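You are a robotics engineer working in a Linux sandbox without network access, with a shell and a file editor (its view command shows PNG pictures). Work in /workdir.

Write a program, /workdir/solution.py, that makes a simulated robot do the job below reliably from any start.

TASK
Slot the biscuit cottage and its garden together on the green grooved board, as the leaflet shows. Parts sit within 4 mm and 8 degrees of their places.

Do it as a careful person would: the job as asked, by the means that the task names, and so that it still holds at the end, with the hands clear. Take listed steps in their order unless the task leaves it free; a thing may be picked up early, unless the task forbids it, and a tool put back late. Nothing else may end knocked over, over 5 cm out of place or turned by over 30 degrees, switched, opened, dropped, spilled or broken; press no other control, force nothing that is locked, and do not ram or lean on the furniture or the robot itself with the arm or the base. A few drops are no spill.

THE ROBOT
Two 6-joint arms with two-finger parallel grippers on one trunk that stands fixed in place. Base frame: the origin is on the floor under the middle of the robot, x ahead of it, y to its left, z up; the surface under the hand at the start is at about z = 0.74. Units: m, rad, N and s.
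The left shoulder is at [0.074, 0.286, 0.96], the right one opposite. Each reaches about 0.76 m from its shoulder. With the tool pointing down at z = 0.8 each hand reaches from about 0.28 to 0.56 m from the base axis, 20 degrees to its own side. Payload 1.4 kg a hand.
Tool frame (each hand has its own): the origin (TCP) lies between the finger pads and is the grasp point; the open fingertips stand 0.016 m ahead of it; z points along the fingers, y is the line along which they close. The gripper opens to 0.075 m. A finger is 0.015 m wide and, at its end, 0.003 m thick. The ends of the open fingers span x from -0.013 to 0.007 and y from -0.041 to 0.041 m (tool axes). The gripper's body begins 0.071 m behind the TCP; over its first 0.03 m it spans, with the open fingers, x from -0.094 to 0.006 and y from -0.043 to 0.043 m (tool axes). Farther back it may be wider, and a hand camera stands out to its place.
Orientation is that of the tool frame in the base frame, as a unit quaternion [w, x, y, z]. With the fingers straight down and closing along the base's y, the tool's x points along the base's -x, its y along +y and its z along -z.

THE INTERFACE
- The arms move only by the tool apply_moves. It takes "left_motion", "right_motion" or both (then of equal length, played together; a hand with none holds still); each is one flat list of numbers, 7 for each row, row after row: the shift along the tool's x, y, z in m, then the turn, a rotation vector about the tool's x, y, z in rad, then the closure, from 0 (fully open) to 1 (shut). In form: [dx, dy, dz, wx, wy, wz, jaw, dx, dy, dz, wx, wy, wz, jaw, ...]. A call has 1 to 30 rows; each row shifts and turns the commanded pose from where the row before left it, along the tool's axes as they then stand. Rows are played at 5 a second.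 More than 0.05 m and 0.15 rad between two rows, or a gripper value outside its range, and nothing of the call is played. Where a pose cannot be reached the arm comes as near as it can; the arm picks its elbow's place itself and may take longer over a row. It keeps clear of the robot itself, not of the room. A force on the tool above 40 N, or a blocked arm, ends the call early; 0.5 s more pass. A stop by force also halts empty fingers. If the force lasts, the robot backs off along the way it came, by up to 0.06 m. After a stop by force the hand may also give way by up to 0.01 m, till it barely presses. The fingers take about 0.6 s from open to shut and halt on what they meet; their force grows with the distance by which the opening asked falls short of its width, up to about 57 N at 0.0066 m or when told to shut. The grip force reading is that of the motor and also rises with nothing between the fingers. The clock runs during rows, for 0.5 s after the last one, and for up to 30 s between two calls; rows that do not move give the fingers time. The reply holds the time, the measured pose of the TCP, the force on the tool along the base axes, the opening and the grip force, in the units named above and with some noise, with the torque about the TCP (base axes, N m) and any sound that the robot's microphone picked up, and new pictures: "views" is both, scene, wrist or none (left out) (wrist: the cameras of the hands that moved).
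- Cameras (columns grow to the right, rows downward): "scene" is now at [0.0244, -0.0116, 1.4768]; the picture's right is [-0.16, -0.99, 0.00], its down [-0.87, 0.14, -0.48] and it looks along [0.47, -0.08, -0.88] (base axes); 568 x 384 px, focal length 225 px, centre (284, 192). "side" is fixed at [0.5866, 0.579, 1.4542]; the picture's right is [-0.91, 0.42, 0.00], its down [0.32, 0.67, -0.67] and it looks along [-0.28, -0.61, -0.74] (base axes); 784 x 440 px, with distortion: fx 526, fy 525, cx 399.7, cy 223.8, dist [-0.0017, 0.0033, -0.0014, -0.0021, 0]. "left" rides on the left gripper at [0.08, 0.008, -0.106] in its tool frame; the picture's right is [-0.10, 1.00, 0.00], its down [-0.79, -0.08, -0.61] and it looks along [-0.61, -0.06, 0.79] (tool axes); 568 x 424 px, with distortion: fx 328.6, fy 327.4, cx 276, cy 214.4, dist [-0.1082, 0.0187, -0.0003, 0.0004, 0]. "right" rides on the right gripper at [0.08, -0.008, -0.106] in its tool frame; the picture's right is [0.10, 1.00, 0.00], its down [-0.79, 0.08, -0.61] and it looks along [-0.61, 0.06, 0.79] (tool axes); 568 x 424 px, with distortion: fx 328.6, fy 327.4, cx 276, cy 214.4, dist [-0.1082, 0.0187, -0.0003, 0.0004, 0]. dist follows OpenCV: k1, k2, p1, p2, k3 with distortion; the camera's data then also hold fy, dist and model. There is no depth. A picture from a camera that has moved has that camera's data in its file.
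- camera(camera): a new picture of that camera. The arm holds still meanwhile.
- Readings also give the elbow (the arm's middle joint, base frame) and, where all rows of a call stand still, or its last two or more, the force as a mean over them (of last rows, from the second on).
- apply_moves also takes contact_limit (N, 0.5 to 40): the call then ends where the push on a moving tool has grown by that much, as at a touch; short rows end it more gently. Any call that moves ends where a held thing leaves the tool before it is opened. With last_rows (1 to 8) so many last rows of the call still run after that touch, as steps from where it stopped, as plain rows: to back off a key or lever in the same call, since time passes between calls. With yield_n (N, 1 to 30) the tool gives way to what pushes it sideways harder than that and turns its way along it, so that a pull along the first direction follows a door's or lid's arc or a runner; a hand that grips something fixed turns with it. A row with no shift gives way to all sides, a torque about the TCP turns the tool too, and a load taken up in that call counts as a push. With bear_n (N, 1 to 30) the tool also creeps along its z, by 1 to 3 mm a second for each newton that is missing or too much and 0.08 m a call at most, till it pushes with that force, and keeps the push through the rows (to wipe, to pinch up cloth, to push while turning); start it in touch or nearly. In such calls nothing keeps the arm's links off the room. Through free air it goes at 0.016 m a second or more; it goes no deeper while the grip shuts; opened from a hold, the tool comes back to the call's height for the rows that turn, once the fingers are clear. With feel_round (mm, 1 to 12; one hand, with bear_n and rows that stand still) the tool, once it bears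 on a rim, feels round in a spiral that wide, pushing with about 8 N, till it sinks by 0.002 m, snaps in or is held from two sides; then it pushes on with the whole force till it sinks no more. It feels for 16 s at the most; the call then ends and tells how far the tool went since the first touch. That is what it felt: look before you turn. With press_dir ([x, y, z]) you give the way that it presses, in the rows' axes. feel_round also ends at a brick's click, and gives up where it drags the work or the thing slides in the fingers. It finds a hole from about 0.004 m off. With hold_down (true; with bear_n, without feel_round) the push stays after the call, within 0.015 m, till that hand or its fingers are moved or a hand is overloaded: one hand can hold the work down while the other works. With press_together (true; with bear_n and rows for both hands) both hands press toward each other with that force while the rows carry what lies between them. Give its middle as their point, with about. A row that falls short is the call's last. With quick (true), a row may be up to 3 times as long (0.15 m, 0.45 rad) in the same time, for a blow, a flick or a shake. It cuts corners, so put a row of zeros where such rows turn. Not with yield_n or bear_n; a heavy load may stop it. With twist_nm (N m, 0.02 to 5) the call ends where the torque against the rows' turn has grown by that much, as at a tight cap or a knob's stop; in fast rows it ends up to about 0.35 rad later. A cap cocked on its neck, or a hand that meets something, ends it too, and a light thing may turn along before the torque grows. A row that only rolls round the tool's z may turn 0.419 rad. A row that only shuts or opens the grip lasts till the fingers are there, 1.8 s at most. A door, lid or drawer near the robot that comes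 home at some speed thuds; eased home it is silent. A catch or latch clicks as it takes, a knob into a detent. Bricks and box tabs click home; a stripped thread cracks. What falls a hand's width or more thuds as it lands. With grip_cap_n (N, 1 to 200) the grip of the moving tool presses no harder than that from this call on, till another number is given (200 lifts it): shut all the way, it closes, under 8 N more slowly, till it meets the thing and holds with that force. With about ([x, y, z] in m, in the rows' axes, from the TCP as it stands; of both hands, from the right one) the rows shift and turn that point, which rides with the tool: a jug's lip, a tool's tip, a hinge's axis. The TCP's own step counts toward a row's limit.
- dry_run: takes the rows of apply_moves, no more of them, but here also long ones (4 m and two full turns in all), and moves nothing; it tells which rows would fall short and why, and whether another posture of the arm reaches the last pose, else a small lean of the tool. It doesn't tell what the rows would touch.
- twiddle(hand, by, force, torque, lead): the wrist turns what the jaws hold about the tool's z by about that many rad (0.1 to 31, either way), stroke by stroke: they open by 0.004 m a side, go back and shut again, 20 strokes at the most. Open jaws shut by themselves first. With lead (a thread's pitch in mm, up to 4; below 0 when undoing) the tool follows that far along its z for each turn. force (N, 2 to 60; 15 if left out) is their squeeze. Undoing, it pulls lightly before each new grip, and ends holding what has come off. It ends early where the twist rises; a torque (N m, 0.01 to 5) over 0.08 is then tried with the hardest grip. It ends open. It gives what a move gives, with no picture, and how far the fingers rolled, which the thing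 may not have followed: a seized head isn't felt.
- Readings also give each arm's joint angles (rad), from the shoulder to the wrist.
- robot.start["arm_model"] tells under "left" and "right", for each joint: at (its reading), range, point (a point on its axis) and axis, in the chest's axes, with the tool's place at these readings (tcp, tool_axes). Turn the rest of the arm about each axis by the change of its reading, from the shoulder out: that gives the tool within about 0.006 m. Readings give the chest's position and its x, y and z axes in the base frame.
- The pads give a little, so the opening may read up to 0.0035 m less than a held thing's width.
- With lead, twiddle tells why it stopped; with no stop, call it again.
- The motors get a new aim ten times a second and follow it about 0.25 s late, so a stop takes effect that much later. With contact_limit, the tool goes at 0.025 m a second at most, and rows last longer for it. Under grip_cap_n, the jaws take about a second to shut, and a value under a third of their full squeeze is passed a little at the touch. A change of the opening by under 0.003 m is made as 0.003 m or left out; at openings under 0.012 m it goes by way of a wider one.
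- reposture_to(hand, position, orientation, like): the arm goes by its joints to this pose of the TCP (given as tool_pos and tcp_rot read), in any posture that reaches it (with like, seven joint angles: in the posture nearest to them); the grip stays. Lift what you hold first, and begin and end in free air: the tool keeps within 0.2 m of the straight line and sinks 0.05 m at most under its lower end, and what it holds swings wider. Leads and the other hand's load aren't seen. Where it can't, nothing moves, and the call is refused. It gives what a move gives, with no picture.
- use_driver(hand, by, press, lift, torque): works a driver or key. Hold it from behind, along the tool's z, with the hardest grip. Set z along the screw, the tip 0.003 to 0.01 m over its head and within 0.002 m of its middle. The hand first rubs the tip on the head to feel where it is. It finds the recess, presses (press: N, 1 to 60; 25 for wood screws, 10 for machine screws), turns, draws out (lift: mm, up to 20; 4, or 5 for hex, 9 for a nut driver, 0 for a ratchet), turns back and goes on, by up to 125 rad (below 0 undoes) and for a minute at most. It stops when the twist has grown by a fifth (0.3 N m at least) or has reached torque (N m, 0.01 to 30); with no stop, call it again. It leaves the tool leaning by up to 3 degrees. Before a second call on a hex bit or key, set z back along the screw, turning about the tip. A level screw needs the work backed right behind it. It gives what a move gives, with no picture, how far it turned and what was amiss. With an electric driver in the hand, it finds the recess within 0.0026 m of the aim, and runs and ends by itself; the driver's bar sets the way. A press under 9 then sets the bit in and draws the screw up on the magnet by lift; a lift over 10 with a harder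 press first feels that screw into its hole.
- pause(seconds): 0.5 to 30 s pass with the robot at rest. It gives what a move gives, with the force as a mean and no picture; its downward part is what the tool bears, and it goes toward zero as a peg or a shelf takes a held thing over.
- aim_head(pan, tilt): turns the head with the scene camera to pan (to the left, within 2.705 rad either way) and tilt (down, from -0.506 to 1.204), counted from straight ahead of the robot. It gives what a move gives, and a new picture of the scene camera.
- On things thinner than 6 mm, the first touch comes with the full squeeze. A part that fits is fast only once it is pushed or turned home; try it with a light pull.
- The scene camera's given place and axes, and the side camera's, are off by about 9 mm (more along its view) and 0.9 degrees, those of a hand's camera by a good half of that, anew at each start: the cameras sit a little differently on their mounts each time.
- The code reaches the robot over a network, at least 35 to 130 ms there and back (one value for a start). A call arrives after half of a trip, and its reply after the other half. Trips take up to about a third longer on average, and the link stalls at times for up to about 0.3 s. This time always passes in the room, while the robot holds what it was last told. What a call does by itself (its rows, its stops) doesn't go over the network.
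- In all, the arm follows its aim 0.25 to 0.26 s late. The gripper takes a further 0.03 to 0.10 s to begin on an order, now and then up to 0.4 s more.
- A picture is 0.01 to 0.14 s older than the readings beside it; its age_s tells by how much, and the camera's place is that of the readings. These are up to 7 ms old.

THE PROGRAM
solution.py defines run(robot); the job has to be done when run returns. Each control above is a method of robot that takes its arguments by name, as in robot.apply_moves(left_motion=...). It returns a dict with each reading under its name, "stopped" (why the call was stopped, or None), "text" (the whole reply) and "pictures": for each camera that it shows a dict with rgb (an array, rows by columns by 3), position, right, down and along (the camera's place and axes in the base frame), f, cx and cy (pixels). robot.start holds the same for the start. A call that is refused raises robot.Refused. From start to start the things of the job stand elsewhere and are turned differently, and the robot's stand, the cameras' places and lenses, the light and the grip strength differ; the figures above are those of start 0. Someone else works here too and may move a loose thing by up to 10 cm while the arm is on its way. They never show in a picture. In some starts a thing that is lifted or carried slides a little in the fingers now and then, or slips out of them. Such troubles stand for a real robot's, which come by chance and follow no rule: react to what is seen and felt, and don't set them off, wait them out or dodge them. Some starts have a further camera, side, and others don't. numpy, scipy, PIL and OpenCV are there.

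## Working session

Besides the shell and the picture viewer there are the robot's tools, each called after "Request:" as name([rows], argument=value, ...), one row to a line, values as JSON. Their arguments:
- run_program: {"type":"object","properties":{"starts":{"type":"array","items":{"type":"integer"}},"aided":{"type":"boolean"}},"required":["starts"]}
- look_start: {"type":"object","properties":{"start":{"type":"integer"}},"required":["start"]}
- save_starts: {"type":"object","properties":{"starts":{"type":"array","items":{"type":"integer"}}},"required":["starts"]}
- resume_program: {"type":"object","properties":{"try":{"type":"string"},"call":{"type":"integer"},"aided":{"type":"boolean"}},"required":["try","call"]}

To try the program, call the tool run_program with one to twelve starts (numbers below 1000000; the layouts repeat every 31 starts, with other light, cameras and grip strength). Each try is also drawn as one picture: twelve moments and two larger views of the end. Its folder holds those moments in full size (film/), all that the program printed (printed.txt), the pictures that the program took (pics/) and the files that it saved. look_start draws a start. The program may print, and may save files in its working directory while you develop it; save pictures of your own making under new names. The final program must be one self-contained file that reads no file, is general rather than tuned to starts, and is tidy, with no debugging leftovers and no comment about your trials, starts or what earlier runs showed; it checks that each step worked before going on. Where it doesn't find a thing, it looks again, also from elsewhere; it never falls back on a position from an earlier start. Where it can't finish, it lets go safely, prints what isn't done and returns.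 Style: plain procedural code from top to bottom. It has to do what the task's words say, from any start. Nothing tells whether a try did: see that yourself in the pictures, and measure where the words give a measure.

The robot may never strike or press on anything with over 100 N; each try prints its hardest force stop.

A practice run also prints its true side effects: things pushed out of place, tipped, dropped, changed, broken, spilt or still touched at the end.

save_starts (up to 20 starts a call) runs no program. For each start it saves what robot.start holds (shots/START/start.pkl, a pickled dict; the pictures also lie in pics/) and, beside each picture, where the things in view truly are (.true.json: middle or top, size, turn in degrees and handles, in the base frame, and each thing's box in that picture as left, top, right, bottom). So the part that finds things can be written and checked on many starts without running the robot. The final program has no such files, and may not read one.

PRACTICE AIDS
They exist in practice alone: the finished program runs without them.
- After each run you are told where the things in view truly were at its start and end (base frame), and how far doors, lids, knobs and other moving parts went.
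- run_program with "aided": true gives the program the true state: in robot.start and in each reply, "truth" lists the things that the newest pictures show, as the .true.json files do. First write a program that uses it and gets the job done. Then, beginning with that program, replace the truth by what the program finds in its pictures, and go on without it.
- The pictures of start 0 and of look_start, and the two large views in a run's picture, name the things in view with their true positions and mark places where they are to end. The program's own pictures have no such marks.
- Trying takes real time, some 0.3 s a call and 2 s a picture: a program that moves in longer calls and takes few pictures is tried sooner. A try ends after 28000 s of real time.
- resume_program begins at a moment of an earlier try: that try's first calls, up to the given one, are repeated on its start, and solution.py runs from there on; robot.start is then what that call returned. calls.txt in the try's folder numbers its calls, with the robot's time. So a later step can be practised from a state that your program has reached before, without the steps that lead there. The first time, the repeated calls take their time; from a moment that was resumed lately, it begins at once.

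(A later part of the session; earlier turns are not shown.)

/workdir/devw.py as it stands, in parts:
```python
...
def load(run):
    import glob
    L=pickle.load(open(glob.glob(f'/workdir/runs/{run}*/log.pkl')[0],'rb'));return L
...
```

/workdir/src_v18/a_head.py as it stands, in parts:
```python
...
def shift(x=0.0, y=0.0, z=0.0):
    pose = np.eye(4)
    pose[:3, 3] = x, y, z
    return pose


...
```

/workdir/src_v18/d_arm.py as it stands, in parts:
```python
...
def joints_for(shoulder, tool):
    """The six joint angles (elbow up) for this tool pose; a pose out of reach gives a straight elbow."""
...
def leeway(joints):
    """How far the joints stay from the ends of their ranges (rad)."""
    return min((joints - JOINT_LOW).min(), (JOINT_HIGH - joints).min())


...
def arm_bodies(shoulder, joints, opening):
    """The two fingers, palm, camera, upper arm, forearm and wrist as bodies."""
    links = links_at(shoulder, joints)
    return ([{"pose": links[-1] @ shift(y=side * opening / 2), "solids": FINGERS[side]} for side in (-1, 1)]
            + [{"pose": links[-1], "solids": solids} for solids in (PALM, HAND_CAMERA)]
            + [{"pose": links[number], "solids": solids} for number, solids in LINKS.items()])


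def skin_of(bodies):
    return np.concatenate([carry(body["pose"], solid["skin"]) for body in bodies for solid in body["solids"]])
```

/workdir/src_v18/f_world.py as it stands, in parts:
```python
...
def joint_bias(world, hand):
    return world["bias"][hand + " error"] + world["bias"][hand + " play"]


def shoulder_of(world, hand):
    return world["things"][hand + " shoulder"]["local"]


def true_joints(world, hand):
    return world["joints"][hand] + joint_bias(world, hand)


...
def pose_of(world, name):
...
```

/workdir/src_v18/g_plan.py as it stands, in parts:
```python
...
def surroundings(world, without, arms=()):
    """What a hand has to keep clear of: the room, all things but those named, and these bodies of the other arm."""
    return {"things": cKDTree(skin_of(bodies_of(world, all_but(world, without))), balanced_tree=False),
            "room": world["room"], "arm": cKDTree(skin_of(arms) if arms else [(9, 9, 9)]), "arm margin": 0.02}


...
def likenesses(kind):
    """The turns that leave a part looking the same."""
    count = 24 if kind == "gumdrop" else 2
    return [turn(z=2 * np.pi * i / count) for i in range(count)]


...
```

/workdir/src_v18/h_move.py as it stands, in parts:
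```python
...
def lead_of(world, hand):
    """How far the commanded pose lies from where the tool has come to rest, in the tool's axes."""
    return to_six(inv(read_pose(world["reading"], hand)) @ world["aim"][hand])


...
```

View /workdir/v/o.png

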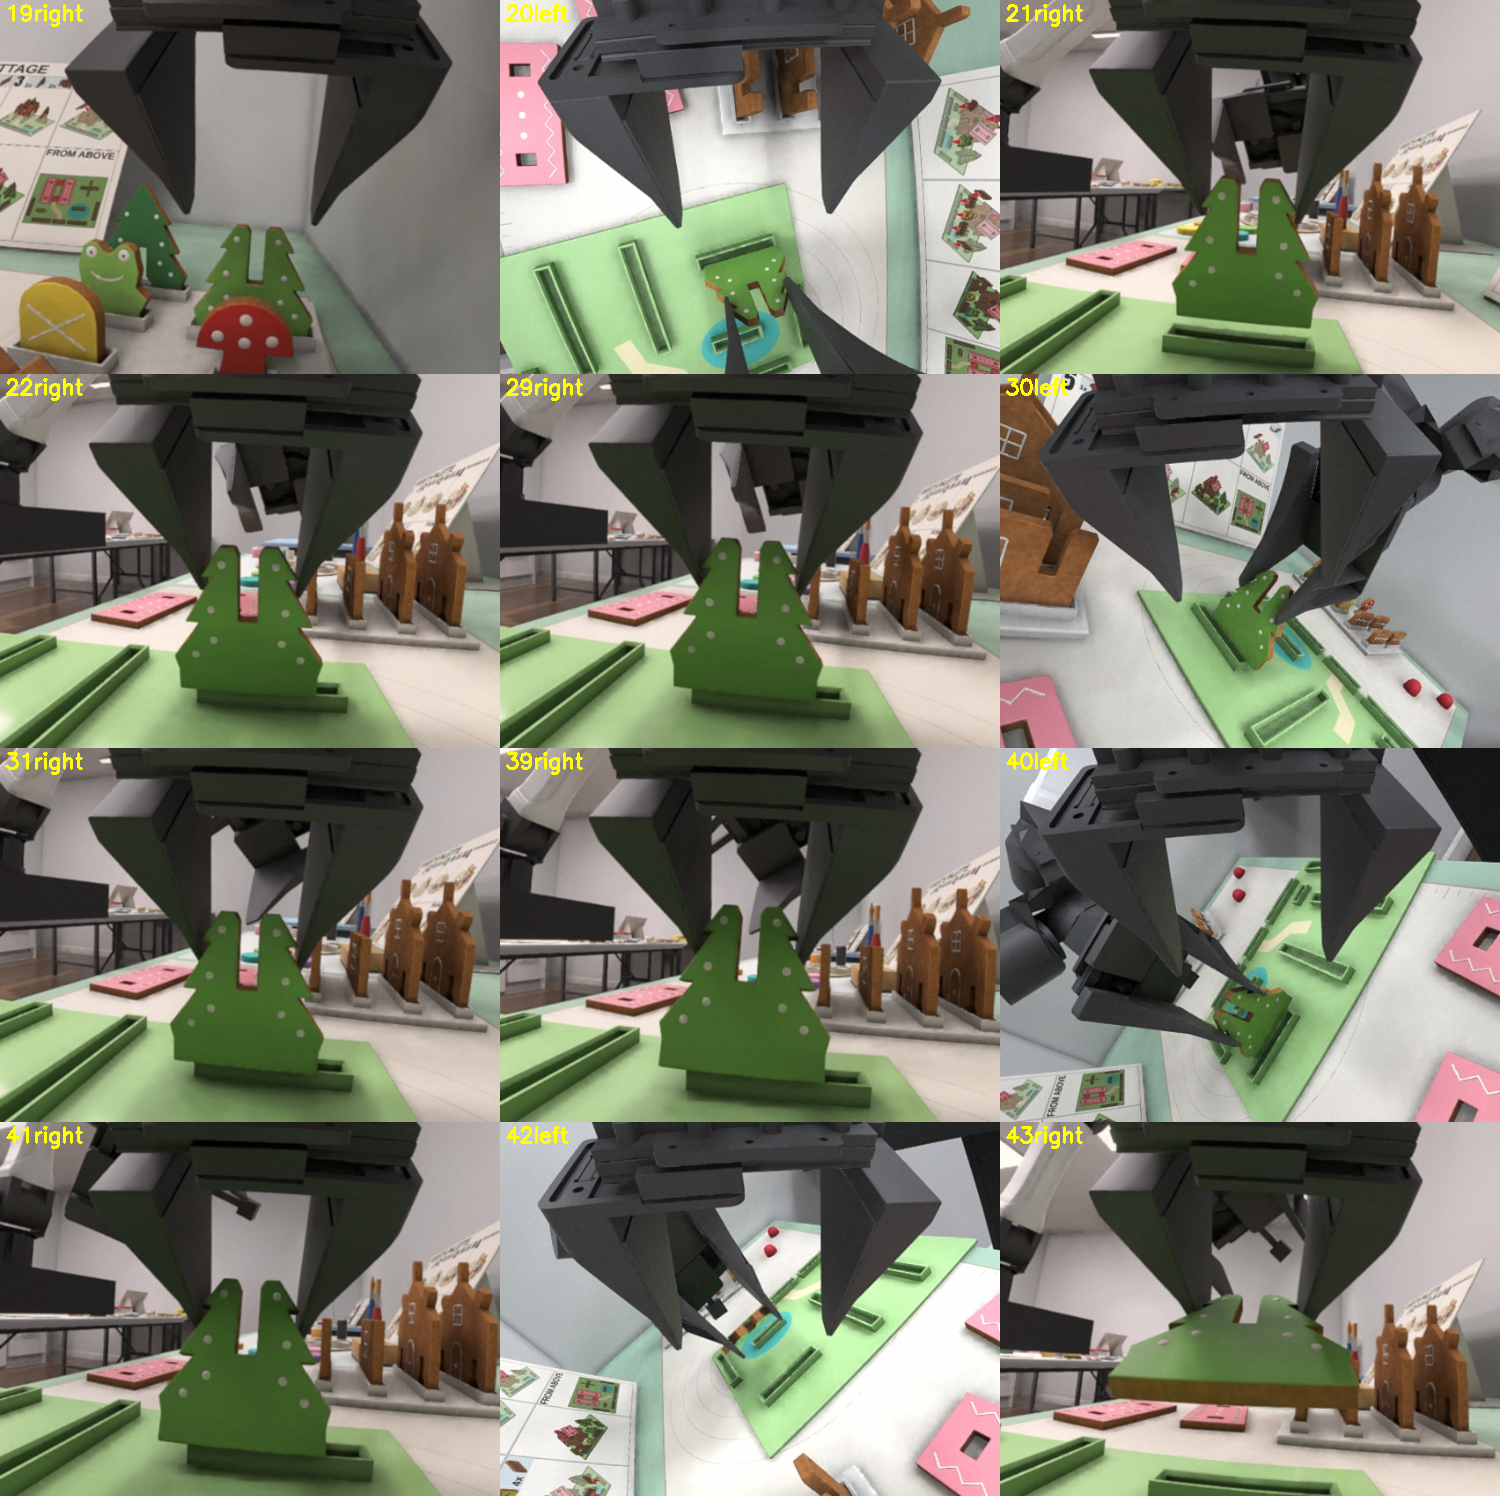

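```bash
cd /workdir; grep -n "line" devrun.py | cut -c1-330; cat src/h_move.py
```

```text
71:def _lin(r,*a): say('  line',r,' '.join(TR));TR.clear()
72:wrap('line_up',_lin)
# ---------------------------------------------------------------- moving

PARK = {hand: joints_for(SHOULDER[hand], shift(0.33, y, 1.15) @ turn(y=-1.0) @ DOWN)
        for hand, y in zip(HANDS, (0.33, -0.31))}
LEVERS = np.array([0.5, 0.5, 0.45, 0.3, 0.22, 0.13])
TABLE_MIDDLE = np.array([0.45, 0, TABLE_Z])
MOST_LEAD, ARM_ROOM = 14 * MM, 22 * MM


def as_read(world, hand, joints):
    """The pose that the tool reads when the joints truly stand at these angles."""
    return links_at(SHOULDER[hand], joints - joint_bias(world, hand))[-1]


def lead_of(world, hand):
    """How far the commanded pose lies from where the tool has come to rest, in the tool's axes."""
    return to_six(inv(read_pose(world["reading"], hand)) @ world["aim"][hand])


def slackness(world, hand):
    """How many times farther than usual the tool trails its command, now that the arm is stretched so far."""
    return max(1.0, (np.linalg.norm((pose_of(world, hand) - SHOULDER[hand])[:2, 3]) / 0.46) ** 2)


def between(start, end, step):
    six = to_six(inv(start) @ end)
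    count = int(np.ceil(max(np.linalg.norm(six[:3]) / step, np.linalg.norm(six[3:]) / min(0.145, 5 * step), 1)))
    return [start @ from_six(six * (i + 1) / count) for i in range(count)]


def play(world, hand, aims, step=0.03, **options):
    """Leads the commanded pose through these aims and lets the arm come to rest; False where it was cut short.

    After that, both arms are commanded to somewhere near where they read."""
    poses = [world["aim"][hand]]
    for aim in aims:
        poses += between(poses[-1], aim, step)
    rows = [[*to_six(inv(a) @ b), world["jaw"][hand]] for a, b in zip(poses, poses[1:] + poses[-1:])]
    for first in range(0, len(rows), 30):
        reply = world["robot"].apply_moves(**{hand + "_motion": np.ravel(rows[first:first + 30]).tolist()}, **options)
        take_reading(world, reply)
        if reply["stopped"] or "out of reach" in reply["text"]:
            world["aim"], world["adrift"] = {each: read_pose(reply, each) for each in HANDS}, set(HANDS)
            return False
    world["aim"][hand] = poses[-1]
    return True


def set_opening(world, hand, opening):
    world["jaw"][hand] = float(np.clip(1 - opening / FULL_OPENING, 0, 1))


def shortened(vector, most):
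    return vector * min(1, most / (np.linalg.norm(vector) + 1e-9))


def arms_apart(world, hand, joints):
    """How far this arm, at these joint angles, is from the other one: as the arms truly stand or as they read."""
    stands = {hand: joints, other(hand): true_joints(world, other(hand))}
    true = [arm_bodies(shoulder_of(world, each), stands[each], FULL_OPENING) for each in HANDS]
    read = [arm_bodies(SHOULDER[each], stands[each] - joint_bias(world, each), FULL_OPENING) for each in HANDS]
    return min(cKDTree(skin_of(left)).query(skin_of(right), distance_upper_bound=0.1)[0].min()
               for left, right in (true, read))


def make_way(world, hand, joints, wanted=ARM_ROOM):
    """Parks the other hand, if it is empty and this arm would come nearer than wanted; False if it is still in the way."""
    if arms_apart(world, hand, joints) >= wanted:
        return True
    if not children(world, other(hand)):
        park(world, other(hand))
    return arms_apart(world, hand, joints) >= ARM_ROOM


def glide(world, hand, goal, step=6 * MM):
    """Goes straight to this tool pose, keeping the lead that the joints' friction needs but no more."""
    make_way(world, hand, joints_for(shoulder_of(world, hand), goal))
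    lead, axes = lead_of(world, hand), read_pose(world["reading"], hand)[:3, :3]
    ahead, slack = axes @ lead[:3], slackness(world, hand)
    ahead = np.r_[shortened(ahead[:2], 4.5 * MM * np.sqrt(slack)), shortened(ahead[2:], 7 * MM * slack)]
    lead = np.r_[ahead @ axes, shortened(lead[3:], 1.5 * DEG)]
    joints = np.clip(joints_for(shoulder_of(world, hand), goal) - joint_bias(world, hand), JOINT_LOW, JOINT_HIGH)
    return play(world, hand, [links_at(SHOULDER[hand], joints)[-1] @ from_six(lead)], step)


def reach(world, hand, goal, tolerance, tries=4):
    """Glides to this tool pose until the readings agree; False if it is held up.

    The tolerance is one length, or three in the tool's axes."""
    for _ in range(tries):
        miss = to_six(inv(goal) @ pose_of(world, hand))
        if (np.abs(miss[:3]) < tolerance).all() and np.abs(miss[3:]).max() < 1.5 * DEG:
            break
        if not glide(world, hand, goal) or np.linalg.norm(lead_of(world, hand)[:3]) > MOST_LEAD * slackness(world, hand):
            return False
    return True


def relax(world, hand):
    """Takes the push off the tool."""
    play(world, hand, [read_pose(world["reading"], hand)])


def sway(world, hand, first, second):
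    """Leads the tool twice round the ellipse with these half axes, while its push stays."""
    points = [np.sin(angle) * first + np.cos(angle) * second for angle in np.arange(25) * np.pi / 6]
    return play(world, hand, [shift(*point) @ world["aim"][hand] for point in points] + [world["aim"][hand]])


def lifted(shoulder, joints, height):
    """The joints with the tool raised by this much, and drawn in as far as the reach demands.

    High up it also edges toward the table's middle, and so away from the wall and the robot."""
    tool = links_at(shoulder, joints)[-1]
    tool = shift(*unit((TABLE_MIDDLE - tool[:3, 3]) * (1, 1, 0)) * 12 * MM * (height > 0.1)) @ tool
    inward = unit((shoulder - tool)[:3, 3] * (1, 1, 0))
    for back in np.arange(0, 0.17, 0.02) if height else ():
        joints = joints_for(shoulder, shift(*(UP * height + inward * back)) @ tool)
        joints = np.clip(joints, JOINT_LOW + 0.12, JOINT_HIGH - 0.12)
        if joints[2] > 0.65:
            break
    return joints


def joint_line(start, end, step):
    count = int(np.ceil(np.linalg.norm((end - start) * LEVERS) / step + 1e-6))
    return [start + (end - start) * (i + 1) / count for i in range(count)]


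def room_along(world, around, hand, start, end, opening, floor):
    """The least room round the arm and what it holds on this line of joints; it stops looking below floor."""
    held = carry(inv(pose_of(world, hand)), np.r_[np.zeros((0, 3)), *(
        skin_of(bodies_of(world, [name]))[::4] for name in children(world, hand))])
    room, line = FAR, joint_line(start, end, 0.022)
    for joints in line[::4] + line[2::4] + line[1::2]:
        room = min(room, arm_gap(world, around, hand, joints, opening, held, 2))
        if room <= floor:
            break
    return room


def find_path(world, hand, goal, opening, arms):
    """Up, across and down again, no higher than it takes: the corners in joints, and the room they leave.

    An arm that starts close by the other one may pass it that closely."""
    around, shoulder, ends = surroundings(world, children(world, hand), arms), shoulder_of(world, hand), []
    apart = (around["arm"].query(skin_of(arm_now(world, hand)))[0] - ARM_PADS).min()
    around["arm margin"] = np.clip(apart - 10 * MM, 8 * MM, around["arm margin"])
    for joints in (true_joints(world, hand), goal):
        floor = min(room_along(world, around, hand, joints, joints, opening, -1), 8 * MM) - 3 * MM
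        vias = {height: lifted(shoulder, joints, height) for height in (0, 0.025, 0.05, 0.085, 0.12, 0.17)}
        ends.append([])
        for height, via in vias.items():
            if room_along(world, around, hand, ends[-1][-1][1] if ends[-1] else via, via, opening, floor) <= floor:
                break
            ends[-1].append((height, via))
    paths = [(a + b, [first, last]) for a, first in ends[0] for b, last in ends[1]]
    paths += [(1 + a + b, [first, PARK[hand], last]) for a, first in ends[0][-2:] for b, last in ends[1][-2:]]
    first, last = (end[-1][1] for end in ends)
    for number, mix in enumerate(world["random"].random((48, 7))):
        via = lifted(shoulder, first + (last - first) * mix[:6], 0.01 + 0.2 * mix[6])
        paths.append((2 + number // 16, [first, via, last]))
    best, most = None, 0.0
    for effort, vias in sorted(paths, key=lambda path: path[0]):
        if most > (28 if effort < 2 else 14 if effort < 3 else 5) * MM:
            break
        room = FAR
        for a, b in zip(vias, vias[1:]):
            room = min(room, room_along(world, around, hand, a, b, opening, most + 2 * MM)) if room > most + 2 * MM else 0
        if room > most + 2 * MM:
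            best, most = vias + [goal], room
    return best, most


def travel(world, hand, goal, opening=None):
    """Takes the arm through free air to these joint angles; an empty other hand makes way if need be.

    The fingers narrow to the opening before they set out, or widen to it once they are there."""
    width = min(opening or FULL_OPENING, world["reading"][hand + "_grip_width"])
    if hand in world["adrift"] and goal is not PARK[hand]:
        park(world, hand)
    if not (goal is PARK[hand] or make_way(world, hand, goal, 60 * MM) or park(world, hand) and make_way(world, hand, goal)):
        return False
    path, room = find_path(world, hand, goal, width, arm_now(world, other(hand)))
    if room < 20 * MM and goal is not PARK[hand] and not children(world, other(hand)) and not parked(world, other(hand)):
        park(world, other(hand)) or park(world, hand) and park(world, other(hand))
        path, room = find_path(world, hand, goal, width, arm_now(world, other(hand)))
    if room < 5 * MM:
        return False
    line = [true_joints(world, hand)]
    for corner, step in zip(path, (0.025, *[0.05] * (len(path) - 2), 0.02)):
        if np.abs(corner - line[-1]).max() > 1e-3:
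            line += joint_line(line[-1], corner, step) + [corner]
    if opening == width:
        set_opening(world, hand, opening)
    arrived = play(world, hand, [world["aim"][hand]] + [as_read(world, hand, joints) for joints in line[1:]], 0.048)
    if arrived and opening and opening > width + MM:
        set_opening(world, hand, opening)
        play(world, hand, [])
    return arrived


def parked(world, hand):
    return np.abs(true_joints(world, hand) - PARK[hand]).max() < 0.15


def park(world, hand):
    """Draws a hand back and there, in free air, states its commanded pose anew if that is no longer known exactly."""
    if not (parked(world, hand) or travel(world, hand, PARK[hand])):
        return False
    if hand in world["adrift"]:
        robot, aim = world["robot"], world["aim"][hand]
        with suppress(robot.Refused):
            take_reading(world, robot.reposture_to(
                hand=hand, position=aim[:3, 3].tolist(), like=list(world["reading"][hand + "_joint angles"]),
                orientation=np.roll(Rotation.from_matrix(aim[:3, :3]).as_quat(), 1).tolist()))
            world["adrift"].remove(hand)
    return True


def park_both(world):
    """Draws both hands back, whichever of them is in the other's way."""
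    for hand in HANDS + HANDS[:1]:
        park(world, hand)
```

```bash
cd /workdir; cat src/g_plan.py
```

```text
# ---------------------------------------------------------------- keeping clear

ARM_PADS = np.concatenate([np.full(len(solid["skin"]), solid["pad"])
                           for body in arm_bodies(np.eye(4), np.zeros(6), 0) for solid in body["solids"]])
HAND_POINTS = len(skin_of(arm_bodies(np.eye(4), np.zeros(6), 0)[:4]))
UP = np.array([0.0, 0.0, 1.0])
FAR, ROBOT_FRONT = 0.04, 0.115
ROBOT_PLATE = np.array([(-1, -0.45, 0.797), (0.168, 0.45, 0.854)])


def other(hand):
    return HANDS[1 - HANDS.index(hand)]


def mark_room(world):
    """Boxes to keep out of: the table, the robot, the wall, and what may stand left of and behind the kit."""
    points = np.r_[world["corners"], skin_of(bodies_of(world, PLATES))]
    points = points[points[:, 2] > TABLE_Z / 2]
    world["corners"] = np.array([points.min(0), points.max(0)])
    back, left = world["corners"][1, :2] + (0.015, 0.04)
    cleared = max(left, *(pose_of(world, name)[1, 3] + 0.025 for name in children(world, None)))
    world["room"] = np.array(
        [[(-1, -1, 0), (2, 1, TABLE_Z - 0.008)], ROBOT_PLATE,
         [(-1, -0.05, 0), (0.01, 0.05, 2)], [(-1, -2, 0), (2, world["wall"] - 2 * MM, 2)],
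         [(0.15, cleared, 0), (2, 1, TABLE_Z + 0.02)],
         [(pose_of(world, "house rack")[0, 3] - 0.09, left + 0.025, 0), (2, 1, 0.9)]]
        + [[(back + 0.4 * height, world["leaflet"], 0), (2, 1, TABLE_Z + height + 0.06)]
           for height in np.arange(0, 0.25, 0.03)])


def mind_wall(world):
    """The wall was only seen from afar: it is taken to lie a little beyond whatever is on the table."""
    beyond = skin_of(bodies_of(world, children(world, None)))[:, 1].min() - 3 * MM
    if beyond < world["wall"]:
        world["wall"] = beyond
        mark_room(world)


def is_free(world, point):
    """Whether the table at this point lies outside the boxes to keep out of."""
    point = np.r_[point[:2], TABLE_Z + 0.01]
    return not ((world["room"][:, 0] < point) & (point < world["room"][:, 1])).all(1).any()


def surroundings(world, without, arms=()):
    """What a hand has to keep clear of: the room, all things but those named, and these bodies of the other arm."""
    return {"things": cKDTree(skin_of(bodies_of(world, all_but(world, without))), balanced_tree=False),
            "room": world["room"], "arm": cKDTree(skin_of(arms) if arms else [(9, 9, 9)]), "arm margin": 0.02}


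def box_gap(points, box):
    outside = points - np.clip(points, *box)
    return np.sqrt(np.einsum("ij,ij->i", outside, outside).min())


def gap(around, points, pads):
    """The least distance of these padded points from the surroundings, up to FAR."""
    low, high, least = points.min(0) - FAR, points.max(0) + FAR, FAR
    for tree, margin in ((around["things"], 0.0), (around["arm"], around["arm margin"])):
        limit = least + margin + pads
        near = ((points > tree.mins - limit[:, None]) & (points < tree.maxes + limit[:, None])).all(1)
        if near.any():
            away = tree.query(points[near], eps=0.1, distance_upper_bound=limit[near].max())[0]
            least = min(least, (away - pads[near]).min() - margin)
    for box in around["room"][((around["room"][:, 0] < high) & (around["room"][:, 1] > low)).all(1)]:
        least = min(least, box_gap(points, box))
    return least


def arm_gap(world, around, hand, joints, opening, held=np.zeros((0, 3)), every=1):
    """The room round the arm and round these points that its tool holds.

    The robot keeps off its own plate by its readings, so there the arm also counts as it reads."""
    arm = arm_bodies(shoulder_of(world, hand), joints, opening)
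    skin = skin_of(arm)
    room = gap(around, np.r_[skin[::every], carry(arm[2]["pose"], held)], np.r_[ARM_PADS[::every], np.zeros(len(held))])
    if box_gap(skin[::9], ROBOT_PLATE) < 2 * FAR:
        read = skin_of(arm_bodies(SHOULDER[hand], joints - joint_bias(world, hand), opening))
        room = min(room, box_gap(read, ROBOT_PLATE) - 4 * MM)
    return min(room, skin[:HAND_POINTS, 0].min() - ROBOT_FRONT)


def strain(world, hand, tool):
    """The cost of a tool pose near the arm's limits; infinite beyond them."""
    joints = joints_for(shoulder_of(world, hand), tool) - joint_bias(world, hand)
    spare = leeway(joints)
    return 6 * max(0.0, 0.16 - spare) + 2 * max(0.0, 1.0 - joints[2]) if spare > 0.04 else np.inf


# ---------------------------------------------------------------- choosing a grip

# Where the fingers may close on two edges of a biscuit: the frame of the touch, the width (mm) and the cost.
# A wall is held between its slots, a gable between its peg and the lower side of a tab.
EDGE_GRIPS = {kind: [(shift(z=z * MM), width, cost) for z, width, cost in grips] for kind, grips in {
    "wall": [(57, 60.8, 0.5)], "cleft tree": [(58, 43, 0), (36, 58, 0.1)], "pointed tree": [(58, 43, 0), (36, 58, 0.2)],
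    "toadstool": [(25, 44, 0)], "frog": [(38, 42, 0)], "gate": [(27, 44, 0), (33, 44, 0.3)],
    "fence": [(25, 68, 0), (31, 68, 0.3)]}.items()}
EDGE_GRIPS["gable"] = [(shift(z=100 * MM) @ turn(y=side * SLOPE) @ spot(side * 18.5, 0, 10.5, 0), 62, 0) for side in (-1, 1)]
FINGER_ROOM = {"wall": 2.4}
# x and z (mm) of spots where they may pinch its faces, and the cost: held so, it can swivel in the fingers.
FACE_GRIPS = {
    "wall": [(0, 50, 1.0), (18, 50, 1.1), (47, 48, 1.6)], "gable": [(0, 86, 1.0), (22, 76, 1.2), (45, 55, 1.7)],
    "cleft tree": [(11, 58, 1.0), (19, 42, 1.2)], "pointed tree": [(17, 47, 1.2), (22, 32, 1.4)],
    "toadstool": [(0, 39, 1.0)], "frog": [(0, 42, 1.0)], "gate": [(0, 37, 1.0)], "fence": [(0, 30, 1.0), (17, 30, 1.2)],
}
# How far above its place (mm) a part first meets what takes it.
ENTRY = {"gable": 60, "pointed tree": 72, "roof": 13, "gumdrop": 10}
HOVER = 9 * MM
DETOUR = 1.5


def grip_at(tool, width, cost, spare=40, rough=False, skew=0.0):
    """A grip: the tool's pose in the part's frame, the width held and the room for a finger.

    A rough grip only serves to fetch a part; a skew one turns it by that angle as the fingers shut."""
    return {"tool": tool @ turn(x=skew), "width": width * MM, "cost": cost + 4 * abs(skew), "spare": spare * MM,
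            "rough": rough, "skew": skew}


def grips_for(kind):
    """The ways to hold a part. A gumdrop by the wall or far away can only be pinched askew, to fetch it."""
    grips = []
    for lean in np.arange(-70, 71, 7) * DEG:
        tool, cost, dip = turn(y=lean) @ DOWN, 0.8 * lean ** 2, abs(np.sin(lean))
        for touch, width, extra in EDGE_GRIPS.get(kind, []):
            grips.append(grip_at(touch @ spot(0, 0, 3 * dip * (kind == "gable"), 90) @ tool @ shift(z=-6 * MM),
                                 width, cost + extra, FINGER_ROOM.get(kind, 40)))
        for x, z, extra in FACE_GRIPS.get(kind, []):
            grips += [grip_at(spot(side * x, 0, z, 0) @ tool, 8, cost + extra) for side in (-1, 1)[not x:]]
        if kind == "roof" and abs(lean) < 50 * DEG:
            grips += [grip_at(spot(x, 0, 0.5 + z + 6.5 * dip, 0) @ tool @ shift(z=-FINGERTIP),
                              58, 2 * cost + abs(x) / 40 + z)
                      for x, z in ((-14, 0), (0, 0), (14, 0), (0, 2))]
        if kind == "gumdrop" and -57 * DEG < lean < 36 * DEG:
            grips.append(grip_at(shift(z=9.5 * MM) @ tool @ shift(z=(7 - 4 * dip) * MM - FINGERTIP), 24, cost, 6))
            for askew in np.array([-17, -9, 9, 17]) * DEG:
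                height = 18.5 * abs(np.sin(askew)) + (4 - dip) * np.cos(lean) + 6.5 * dip
                grips.append(grip_at(shift(z=height * MM) @ turn(x=askew) @ tool @ shift(z=(4 - dip) * MM - FINGERTIP),
                                     24, cost + 14 * askew ** 2, 3.5, True))
    return grips


def fallen_grips_for(kind):
    """Further ways to hold a biscuit that has fallen.

    Flat on the table, its edges leave room only for the fingertips' corners; propped up, it can be pinched by its rim."""
    grips = [grip_at(touch @ spot(0, -2 * side, 0, 90) @ turn(y=side * lean) @ DOWN
                     @ shift(x=-6.5 * MM * side * min(4 * np.cos(lean), 1), z=-FINGERTIP),
                     width, 1 + extra, FINGER_ROOM.get(kind, 40))
             for touch, width, extra in EDGE_GRIPS.get(kind, []) for side in (-1, 1)
             for lean in np.r_[34:77:7, 90, 104, 118] * DEG]
    if kind == "roof":
        grips += [grip_at(spot(x, 0, 4, 0) @ turn(y=lean) @ DOWN @ shift(z=3.5 * MM - FINGERTIP),
                          58, 1 + abs(x) / 40, rough=True)
                  for x in (0, -14, 14, -28, 28, -42, 42, -50, 50) for lean in np.arange(-84, 85, 14) * DEG]
    for heading in () if kind == "gumdrop" else np.arange(-90, 91, 15) * DEG:
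        ray = shift(*SKINS[kind].mean(0)) @ SHAPES[kind][0]["frame"] @ turn(z=heading)
        skin = carry(inv(ray), SKINS[kind])
        rim = ray @ shift(x=skin[np.abs(skin[:, 1]) < 4 * MM, 0].max() - 12 * MM)
        grips += [grip_at(rim @ turn(z=slant) @ turn(y=-90 * DEG) @ turn(z=roll) @ shift(z=-FINGERTIP),
                          8, 2.5, spare=6.5, rough=True, skew=skew)
                  for slant, roll, skew in np.radians(list(product((-50, -20, 20, 50), (-90, 90), (-16, 0, 16))))]
    return grips


def clear_of_palm(kind, grips):
    part, palm = cKDTree(SKINS[kind]), skin_of([{"pose": np.eye(4), "solids": PALM + HAND_CAMERA}])
    return [grip for grip in grips if part.query(carry(grip["tool"], palm))[0].min() > 10 * MM]


GRIPS = {kind: clear_of_palm(kind, grips_for(kind)) for kind in ORDER}
FALLEN_GRIPS = {kind: clear_of_palm(kind, fallen_grips_for(kind)) for kind in ORDER}


def likenesses(kind):
    """The turns that leave a part looking the same."""
    count = 24 if kind == "gumdrop" else 2
    return [turn(z=2 * np.pi * i / count) for i in range(count)]


def misfit(world, name, pose):
    """How far a part is from this pose: its middle in mm, and its turn in degrees."""
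    kind, off = world["things"][name]["kind"], inv(pose) @ pose_of(world, name)
    middle = (SKINS[kind].min(0) + SKINS[kind].max(0)) / 2
    if kind == "gumdrop":
        turned = np.arccos(np.clip(off[2, 2], -1, 1))
    else:
        turned = min(np.linalg.norm(to_six(off @ likeness)[3:]) for likeness in likenesses(kind))
    return np.linalg.norm(carry(off, middle) - middle) / MM, turned / DEG


def sits_at(world, name, pose):
    away, turned = misfit(world, name, pose)
    return away < 3.5 and turned < 7


def in_place(world, name):
    return any(sits_at(world, name, pose_of(world, "board") @ place) for place in PLACES[world["things"][name]["kind"]])


def has_fallen(seat):
    """Whether a loose part lies on its side or on top of something."""
    return seat["parent"] is None and (seat["local"][2, 2] < np.cos(3 * DEG) or seat["local"][2, 3] > TABLE_Z + 3 * MM)


def opening_for(grip, spare):
    """The fingers' opening with this much to spare on either side, as far as there is room for it."""
    return min(grip["width"] + 2 * min(spare, grip["spare"]), FULL_OPENING)


def way_out(pose):
    """The direction in which a part leaves the seat that it has in this pose."""
    return pose[:3, 2] if pose[2, 2] > 0.7 else UP


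def seat_at(parent, local, entry, cost=0.0, tilt=np.eye(4), name=None):
    """A seat that a part meets entry above it; it is let go there, displaced by tilt."""
    return {"parent": parent, "local": local, "entry": entry, "cost": cost, "tilt": tilt, "name": name}


def seats_for(kind, place):
    """Where the hand needs it, a roof is hooked over its tabs too flat, or a foot set in its groove askew."""
    if kind == "roof":
        hinge = shift(y=29 * MM)
        tilts = [(8 * angle, hinge @ turn(x=-angle) @ inv(hinge)) for angle in np.array([0, 5, 9, 13, 17]) * DEG]
    else:
        angles = (0,) if kind in ENTRY else (0, -4, 4, -7, 7)
        tilts = [(abs(angle) / 4, shift(z=abs(angle) * MM / 4) @ turn(x=angle * DEG)) for angle in angles]
    return [seat_at("board", place, ENTRY.get(kind, RAIL) * MM, cost, tilt) for cost, tilt in tilts]


def stations(world, hand, grip, kind, seats):
    """Each way in which the hand reaches one of these seats with this grip, cheapest first."""
    found, tips = [], np.array(box_corners((-6 * MM, 6 * MM), (-grip["width"] / 2, grip["width"] / 2), [FINGERTIP]))
    for seat in seats:
        pose = pose_of(world, seat["parent"]) @ seat["local"]
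        for likeness in () if grip["rough"] and seat["parent"] else likenesses(kind):
            low = pose @ seat["tilt"] @ likeness @ grip["tool"]
            high = shift(*way_out(pose) * (seat["entry"] + HOVER)) @ low
            cost = strain(world, hand, low) if carry(low, tips)[:, 2].min() > TABLE_Z - MM else np.inf
            cost = max(cost, strain(world, hand, high)) if np.isfinite(cost) else cost
            if np.isfinite(cost):
                found.append(dict(seat, likeness=likeness, tools=(low, high), cost=cost + seat["cost"]))
    return sorted(found, key=lambda station: station["cost"])


def best_station(world, around, hand, found, opening, budget):
    """The cheapest of these stations once the room round the hand is counted in."""
    best = None
    for station in found:
        if station["cost"] >= budget:
            break
        room = min(arm_gap(world, around[station["name"]], hand, joints_for(shoulder_of(world, hand), tool), opening)
                   for tool in station["tools"])
        cost = station["cost"] + (max(0.0, 8 * MM - room) / (5 * MM)) ** 2
        if room > 1.5 * MM and cost < budget:
            best, budget = dict(station, cost=cost), cost
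    return best


def plan_move(world, kind, sources, targets):
    """The best hand and grip for taking a part from one of the sources to one of the targets; None if there is none."""
    options, fallen = [], any(has_fallen(seat) for seat in sources)
    around = {seat["name"]: surroundings(world, [seat["name"]]) for seat in sources}
    for hand in HANDS:
        for grip in GRIPS[kind] + FALLEN_GRIPS[kind] * fallen:
            picks = stations(world, hand, grip, kind, sources)
            if fallen and not best_station(world, around, hand, picks, opening_for(grip, 8 * MM), np.inf):
                continue
            places = picks and stations(world, hand, grip, kind, targets)
            if places:
                grip = dict(grip, cost=grip["cost"] + sum(
                    failed["hand"] == hand and np.trace(inv(failed["grip"]["tool"]) @ grip["tool"]) > 3.9
                    for failed in world["failed"]))
                options.append((grip["cost"] + picks[0]["cost"] + places[0]["cost"], hand, grip, picks, places))
    best = {"cost": np.inf}
    for least, hand, grip, picks, places in sorted(options, key=lambda option: option[0]):
        if least >= best["cost"]:
            break
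        budget = best["cost"] - grip["cost"]
        pick = best_station(world, around, hand, picks, opening_for(grip, 8 * MM), budget - places[0]["cost"])
        place = pick and best_station(world, {**around, None: around[pick["name"]]}, hand, places,
                                      opening_for(grip, 4 * MM), budget - pick["cost"])
        if place:
            best = {"cost": grip["cost"] + pick["cost"] + place["cost"], "hand": hand, "grip": grip,
                    "pick": pick, "place": place, "targets": targets}
    return best if "hand" in best else None


def lying_pose(kind):
    """How a thing lies on the table, about its middle."""
    return shift(z=4 * MM) @ UPRIGHT @ shift(z=-SKINS[kind][:, 2].mean()) if kind in HALF_OUTLINES else np.eye(4)


def groove_seats(kind):
    """The grooves in which a standing biscuit could wait for a second grip."""
    return [seat_at(parent, spot(x, y, top, heading), RAIL * MM)
            for parent, top, grooves in [("board", LAWN_TOP, BOARD_GROOVES),
                                         *((rack, RACK_TOP, RACK_GROOVES[rack]) for rack in RACK_GROOVES)]
            for owner, x, y, heading in grooves if GROOVE_LENGTH[owner] > GROOVE_LENGTH.get(kind, np.inf) - 4]


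def table_seats(world, kind, cost=0.0, headings=(0, 45, 90, 135), rest=np.eye(4)):
    return [seat_at(None, shift(world["front"] + x, y, TABLE_Z) @ turn(z=heading * DEG) @ rest, 0.0, cost)
            for x in (0.05, 0.1, 0.15, 0.22) for y in np.arange(-0.3, 0.31, 0.05)
            for heading in headings[:1 if kind == "gumdrop" else None]]


def vacant(world, kind, seats):
    """Those of these seats where the part would touch nothing else."""
    things = surroundings(world, [name for hand in HANDS for name in children(world, hand)])["things"]
    above_rails = SKINS[kind][SKINS[kind][:, 2] > (RAIL + 8) * MM]
    return [seat for seat in seats if things.query(carry(pose_of(world, seat["parent"]) @ seat["local"],
                                                         above_rails if seat["parent"] else SKINS[kind]))[0].min() > 7 * MM]


def seats_of(world, names):
    return [seat_at(world["things"][name]["parent"], world["things"][name]["local"], RAIL * MM, name=name) for name in names]


def waiting_seats(world, kind):
    """Free grooves and spots on the table where a part can stand."""
    return vacant(world, kind, groove_seats(kind) + table_seats(world, kind, 2))


def dumping_seats(world, name):
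    """Free spots on the table where a part can be put down just as it hangs, with the fingertips clear of the table."""
    kind, skin = world["things"][name]["kind"], skin_of(bodies_of(world, [name]))
    rest = shift(*-skin[:, :2].mean(0), -skin[:, 2].min()) @ pose_of(world, name)
    tips = skin_of(arm_now(world, world["things"][name]["parent"])[:2])[:, 2].min()
    tilt = inv(rest) @ shift(z=max(skin[:, 2].min() - tips + 2 * MM, 0)) @ rest
    return [dict(seat, tilt=tilt) for seat in vacant(world, kind, table_seats(world, kind, 0, range(0, 360, 45), rest))]


def lying_seats(world, kind):
    """Free spots where a part can lie, top toward the robot: let go there flat, or still raised about one of its sides."""
    rest, tilts = lying_pose(kind), [(0.0, np.eye(4))]
    for heading, angle in product((0, 90, 180, 270), (30, 60)):
        side = inv(rest) @ turn(z=heading * DEG)
        hinge = side @ shift(x=carry(inv(side), SKINS[kind])[:, 0].max())
        tilts.append((angle / 30, hinge @ turn(y=angle * DEG) @ inv(hinge)))
    return [dict(seat, cost=cost, tilt=tilt) for cost, tilt in tilts
            for seat in vacant(world, kind, table_seats(world, kind, 0, (-135, -90, -45), rest))]


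def plan_righting(world, kind, sources):
    """A move that stands a fallen part up anywhere or else first lays it down where that can be done."""
    upright, flat = waiting_seats(world, kind), lying_seats(world, kind)
    plan = plan_move(world, kind, sources, upright)
    for _ in range(0 if plan else 8):
        plan = plan_move(world, kind, sources, flat)
        if plan is None:
            break
        laid = plan["place"]["local"]
        if plan_move(world, kind, [seat_at(None, laid, 0.0)], upright):
            return dict(plan, targets=[seat for seat in flat if (seat["local"] == laid).all()])
        flat, plan = [seat for seat in flat if np.abs(seat["local"] - laid).max() > 0.05], None
    return plan


def plan_route(world, kind, names, place):
    """The next move toward filling this place with one of these parts: straight there, or to a resting seat."""
    sources = seats_of(world, names)
    best = plan_move(world, kind, sources, seats_for(kind, place))
    if best is None or best["cost"] > 2 * DETOUR:
        rests = []
        for seat in vacant(world, kind, groove_seats(kind) or table_seats(world, kind)):
            onward = plan_move(world, kind, [seat], seats_for(kind, place))
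            if onward:
                rests.append(dict(seat, cost=onward["cost"] + DETOUR))
        first = plan_move(world, kind, sources, rests)
        if first and (best is None or first["cost"] < best["cost"]):
            best = first
    return plan_righting(world, kind, sources) if best is None and has_fallen(sources[0]) else best
```

```bash
cd /workdir; cat src/d_arm.py; cat res.py | cut -c1-200; cat devrun.py | head -40 | cut -c1-260
```

```text
# ---------------------------------------------------------------- the arms' geometry

SHOULDER = {"left": shift(0.06, 0.3, 0.96), "right": shift(0.06, -0.3, 0.96)}
UPPER, FORE, KINK, WRIST, HAND, CRANK, OUTSET = 0.264, 0.2522, 0.2402, 0.074, 0.1663, 0.044, 0.02
JOINT_AXES = (2, 1, 1, 1, 2, 2)
JOINT_LOW = np.array([-2.5, -1.536, 0.45, -1.536, -1.536, -2.059])
JOINT_HIGH = np.array([2.5, 2.059, 3.054, 1.536, 1.536, 2.059])
DOWN = turn(y=np.pi)
FULL_OPENING, FINGERTIP = 0.075, 0.015


def box_corners(xs, ys, zs):
    return [(x, y, z) for x in xs for y in ys for z in zs]


def finger(side):
    """One finger, from its inner face outward; each section is (z, x of its back, thickness)."""
    sections = [[(x, side * y, z) for x in (back, 6) for y in (0, thickness)]
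                for z, back, thickness in ((15, -7, 3), (-15, -33, 9), (-37, -57, 18), (-53, -96, 28), (-72, -96, 28))]
    return [lump(sections[0] + sections[1], "finger", 3), lump(sections[1] + sections[2], "finger", 6),
            lump(sections[2] + sections[3] + sections[4], "finger", 10)]


FINGERS = {side: finger(side) for side in (-1, 1)}
PALM = [lump(box_corners((-96, 6), (-45, 45), (-100, -62)), "finger", 12),
        lump([(x, y, z) for x, y in ellipse(-44, 0, 33, 33, 8) for z in (-100, -205)], "finger", 16)]
HAND_CAMERA = [lump([(x, y, z) for x, z in ellipse(87, -115, 16, 16, 8) for y in (-19, 19)], "finger", 8),
               lump(box_corners((-10, 75), (-12, 12), (-122, -108)), "finger", 12)]
LINKS = {1: [lump(box_corners((-34, 34), (-34, 34), (20, 230)), "finger", 40)],
         2: [lump(box_corners((-42, 60), (-40, 40), (-42, 96)), "finger", 34),
             lump(box_corners((60, 245), (-34, 34), (24, 96)), "finger", 34)],
         3: [lump(box_corners((-35, 110), (-36, 36), (-40, 75)), "finger", 24)]}


def joints_for(shoulder, tool):
    """The six joint angles (elbow up) for this tool pose; a pose out of reach gives a straight elbow."""
    x_axis, z_axis = tool[:3, 0], tool[:3, 2]
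    wrist = tool[:3, 3] - CRANK * x_axis - HAND * z_axis - shoulder[:3, 3]
    pan = np.arctan2(wrist[1], wrist[0])
    outward, aside = np.array([np.cos(pan), np.sin(pan), 0]), np.array([-np.sin(pan), np.cos(pan), 0])
    pitch = np.arctan2(-z_axis[2], z_axis @ outward)
    out = np.hypot(wrist[0], wrist[1]) - OUTSET - WRIST * np.cos(pitch)
    up = wrist[2] + WRIST * np.sin(pitch)
    span = np.hypot(out, up)
    lift = np.arctan2(out, up) - np.arccos(min((UPPER ** 2 + span ** 2 - FORE ** 2) / (2 * UPPER * span), 1))
    elbow = KINK + np.arccos(np.clip((span ** 2 - UPPER ** 2 - FORE ** 2) / (2 * UPPER * FORE), -1, 1))
    x_unrolled = -np.sin(pitch) * outward - (0, 0, np.cos(pitch))
    y_unrolled = z_axis[[1, 2, 0]] * x_unrolled[[2, 0, 1]] - z_axis[[2, 0, 1]] * x_unrolled[[1, 2, 0]]
    roll = np.arctan2(y_unrolled @ x_axis, x_unrolled @ x_axis)
    yaw = np.arcsin(np.clip(z_axis @ aside, -1, 1))
    return np.array([pan, lift, elbow, pitch - lift - elbow + np.pi / 2, yaw, roll])


def leeway(joints):
    """How far the joints stay from the ends of their ranges (rad)."""
    return min((joints - JOINT_LOW).min(), (JOINT_HIGH - joints).min())


def links_at(shoulder, joints):
    """The frames of the six joints, and last the tool's."""
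    pan, lift, elbow, pitch, yaw, roll = joints
    frames = [shoulder @ turn(z=pan)]
    for step in (shift(x=OUTSET) @ turn(y=lift),
                 shift(z=UPPER) @ turn(y=elbow - np.pi / 2),
                 shift(x=FORE * np.cos(KINK), z=FORE * np.sin(KINK)) @ turn(y=pitch),
                 shift(x=WRIST) @ turn(z=yaw),
                 turn(y=np.pi / 2) @ turn(z=roll),
                 shift(x=CRANK, z=HAND)):
        frames.append(frames[-1] @ step)
    return frames


def arm_bodies(shoulder, joints, opening):
    """The two fingers, palm, camera, upper arm, forearm and wrist as bodies."""
    links = links_at(shoulder, joints)
    return ([{"pose": links[-1] @ shift(y=side * opening / 2), "solids": FINGERS[side]} for side in (-1, 1)]
            + [{"pose": links[-1], "solids": solids} for solids in (PALM, HAND_CAMERA)]
            + [{"pose": links[number], "solids": solids} for number, solids in LINKS.items()])


def skin_of(bodies):
    return np.concatenate([carry(body["pose"], solid["skin"]) for body in bodies for solid in body["solids"]])


import sys
open('/workdir/solution.py','w').write(f'''import sys; sys.path.insert(0,'/workdir')
import devrun,core
from core import *
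def body(robot):
    w,kind=devrun.restore(robot,'{sys.argv[1]}',{sys.argv[2]})
    for k in ORDER[ORDER.index(kind):][:{sys.argv[3]}]:
        if not core.build(w,k): break
def run(robot): devrun.main(robot,body)
''')
"""dev wrapper: logs world snapshots at each picture, and prints what the helpers do"""
import sys,time,copy,pickle
import core
from core import *
LOG=[];T0=time.time()
def say(*a): print('%4d'%(time.time()-T0),*a,flush=True)
def snap(w): return copy.deepcopy({k:(v.astype('f8') if k=='cov' else v) for k,v in w.items() if k not in('robot','reading','lens')})|{'reading':{k:v for k,v in w['reading'].items() if k not in('pictures','arm_model')}}
def f(x,k=1e3,n=1): return np.round(np.asarray(x,float)*k,n)
def six(x): return '%s %s'%(f(x[:3]),f(x[3:],1/DEG))
class Spy:
    def __init__(s,r): s.r=r;s.start=r.start;s.Refused=r.Refused;s.n=0;s.truth=None
    def __getattr__(s,k):
        def call(**a):
            r=getattr(s.r,k)(**a);s.n+=1;s.last=r
            if r.get('truth'): s.truth=r['truth']
            ex=[l for l in r['text'].split('\n') if 'sound' in l or 'reach' in l or 'leant' in l or 'clear of' in l]
            if r.get('stopped') or ex: say('  !! call',s.n,k,r.get('stopped'),ex)
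            return r
        return call
def wrap(name,after):
    g=getattr(core,name)
    def h(*a,**k):
        r=g(*a,**k);after(r,*a,**k);return r
    setattr(core,name,h)
def _look(v,w,c):
    pic=dict(w['robot'].last['pictures'][c]);pic['rgb']=cv2.imencode('.png',pic['rgb'])[1]
    LOG.append({'world':snap(w),'camera':c,'pic':pic,'call':w['robot'].n,'truth':w['robot'].truth});v['no']=len(LOG)-1
wrap('look',_look)
_track=core.track
def track_(w,v,name,*a,**k):
    b=inv(pose_of(w,v['camera']))@pose_of(w,name);l=w['things'][name]['local'].copy();r=_track(w,v,name,*a,**k)
    say('   pic',v.get('no'),v['camera'][:5],name,None if r is None else round(r,2),'rel',f(np.linalg.norm(to_six(inv(b)@inv(pose_of(w,v['camera']))@pose_of(w,name))[:3])),'own',six(to_six(inv(l)@w['things'][name]['local'])),true_off(w,name) if w['things'][nam
    if 'no' in v: LOG[v['no']]['after']=snap(w)
    return r
core.track=track_
wrap('travel',lambda r,w,h,*a,**k:say('  travel',h,r,f(pose_of(w,h)[:3,3],1,3),'lead',six(core.lead_of(w,h)),'call',w['robot'].n))
def main(robot,body):
    out=sys.stdout;sys.stdout=open('dev.txt','w',buffering=1)
    try: body(Spy(robot))
    except Exception:
```

```bash
cd /workdir; cat > /tmp/r10.py <<'E'
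import sys,pickle,glob; sys.path.insert(0,'/workdir')
from core import *
L=pickle.load(open(glob.glob('/workdir/runs/080_start235/log.pkl')[0],'rb'))
for n in (20,21,22,23,25,29,31,32,39,41):
    w=L[n].get('after') or L[n]['world']; h='right'; r=w['reading']
    j=true_joints(w,h); jr=j-joint_bias(w,h); arm=arm_bodies(shoulder_of(w,h),j,0.043)
    low=[round(skin_of([b])[:,2].min()*1e3-740) for b in arm]
    around=surroundings(w,['cleft tree 8'])
    th=[round(around['things'].query(skin_of([b]))[0].min()*1e3) for b in arm]
    print(n,L[n]['call'],'read j',np.round(jr,2),'lee %.2f'%leeway(jr),'low',low,'things',th,'F',np.round(r['right_force']),'lead',np.round(lead_of(w,h)*[1e3,1e3,1e3,57,57,57],1))
    if n in(21,31):
        tgt=pose_of(w,'board')@PLACES['cleft tree'][0]
        for lk in likenesses('cleft tree'):
            g=shift(z=.014)@tgt@lk@inv(w['things']['cleft tree 8']['local']); jj=joints_for(shoulder_of(w,h),g)-joint_bias(w,h)
            if np.linalg.norm((g-pose_of(w,h))[:3,3])<.03 and np.trace(inv(g)@pose_of(w,h))>3.5:
                arm=arm_bodies(shoulder_of(w,h),jj+joint_bias(w,h),0.043)
                print('    goal j',np.round(jj,2),'lee %.2f'%leeway(jj),'low',[round(skin_of([b])[:,2].min()*1e3-740) for b in arm])
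E
python3 /tmp/r10.py | cut -c1-260
```

```text
20 74 read j [ 0.53  1.22  0.66  0.75  0.79 -0.92] lee 0.21 low [77, 77, 123, 74, 195, 252, 175] things [63, 63, 109, 60, 271, 242, 161] F [-3. -0. -1.] lead [-1.2 -0.2  2.  -0.3 -0.3 -0.1]
21 75 read j [ 0.53  1.22  0.66  0.75  0.79 -0.92] lee 0.21 low [76, 75, 122, 73, 195, 251, 173] things [62, 61, 108, 59, 271, 241, 159] F [-3. -0. -1.] lead [-1.2 -0.2  2.  -0.3 -0.3 -0.1]
    goal j [ 0.6   1.41  0.23  1.13  0.6  -0.96] lee -0.22 low [66, 67, 124, 96, 190, 217, 188]
22 77 read j [ 0.57  1.42  0.27  1.08  0.72 -0.97] lee -0.18 low [62, 64, 114, 76, 190, 214, 175] things [48, 50, 100, 62, 233, 202, 161] F [1. 1. 9.] lead [51.8 33.6 27.7 -5.8  7.   7. ]
23 79 read j [ 0.57  1.35  0.43  0.97  0.73 -0.97] lee -0.02 low [60, 61, 112, 72, 192, 227, 171] things [46, 47, 98, 59, 249, 216, 157] F [ 8.  3. 10.] lead [67.8 44.2 27.  -7.1  9.2  9.4]
25 83 read j [ 0.57  1.31  0.51  0.92  0.72 -0.97] lee 0.06 low [60, 61, 112, 72, 193, 235, 170] things [46, 47, 98, 58, 257, 225, 156] F [ 1.  0. 10.] lead [68.3 44.6 25.2 -7.5  9.5 10. ]
29 91 read j [ 0.57  1.31  0.52  0.92  0.72 -0.97] lee 0.07 low [60, 60, 112, 72, 193, 235, 170] things [46, 46, 98, 58, 258, 225, 156] F [ 2.  1. 10.] lead [68.2 44.6 24.9 -7.5  9.5 10. ]
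31 95 read j [ 0.58  1.31  0.51  0.93  0.72 -0.97] lee 0.06 low [59, 60, 111, 72, 193, 235, 170] things [46, 46, 98, 58, 257, 224, 156] F [ 1.  1. 11.] lead [67.6 43.9 25.3 -7.3  9.3 10. ]
    goal j [ 0.58  1.44  0.23  1.09  0.69 -0.95] lee -0.22 low [62, 63, 115, 78, 190, 209, 175]
32 97 read j [ 0.56  1.35  0.5   0.87  0.83 -0.96] lee 0.05 low [56, 58, 101, 53, 192, 224, 155] things [44, 44, 89, 39, 248, 214, 141] F [-0.  3.  8.] lead [73.8 38.9 18.3 -5.6  9.5 11.1]
39 111 read j [ 0.56  1.34  0.51  0.86  0.83 -0.96] lee 0.06 low [56, 57, 101, 52, 192, 226, 154] things [43, 44, 88, 38, 250, 215, 140] F [-0.  2.  9.] lead [76.  36.1 14.6 -5.   9.7 11.4]
41 115 read j [ 0.56  1.35  0.49  0.87  0.84 -0.96] lee 0.04 low [55, 57, 100, 51, 192, 223, 154] things [43, 44, 88, 38, 247, 213, 140] F [-1.  2.  9.] lead [76.  35.8 14.3 -4.8  9.6 11.5]
```

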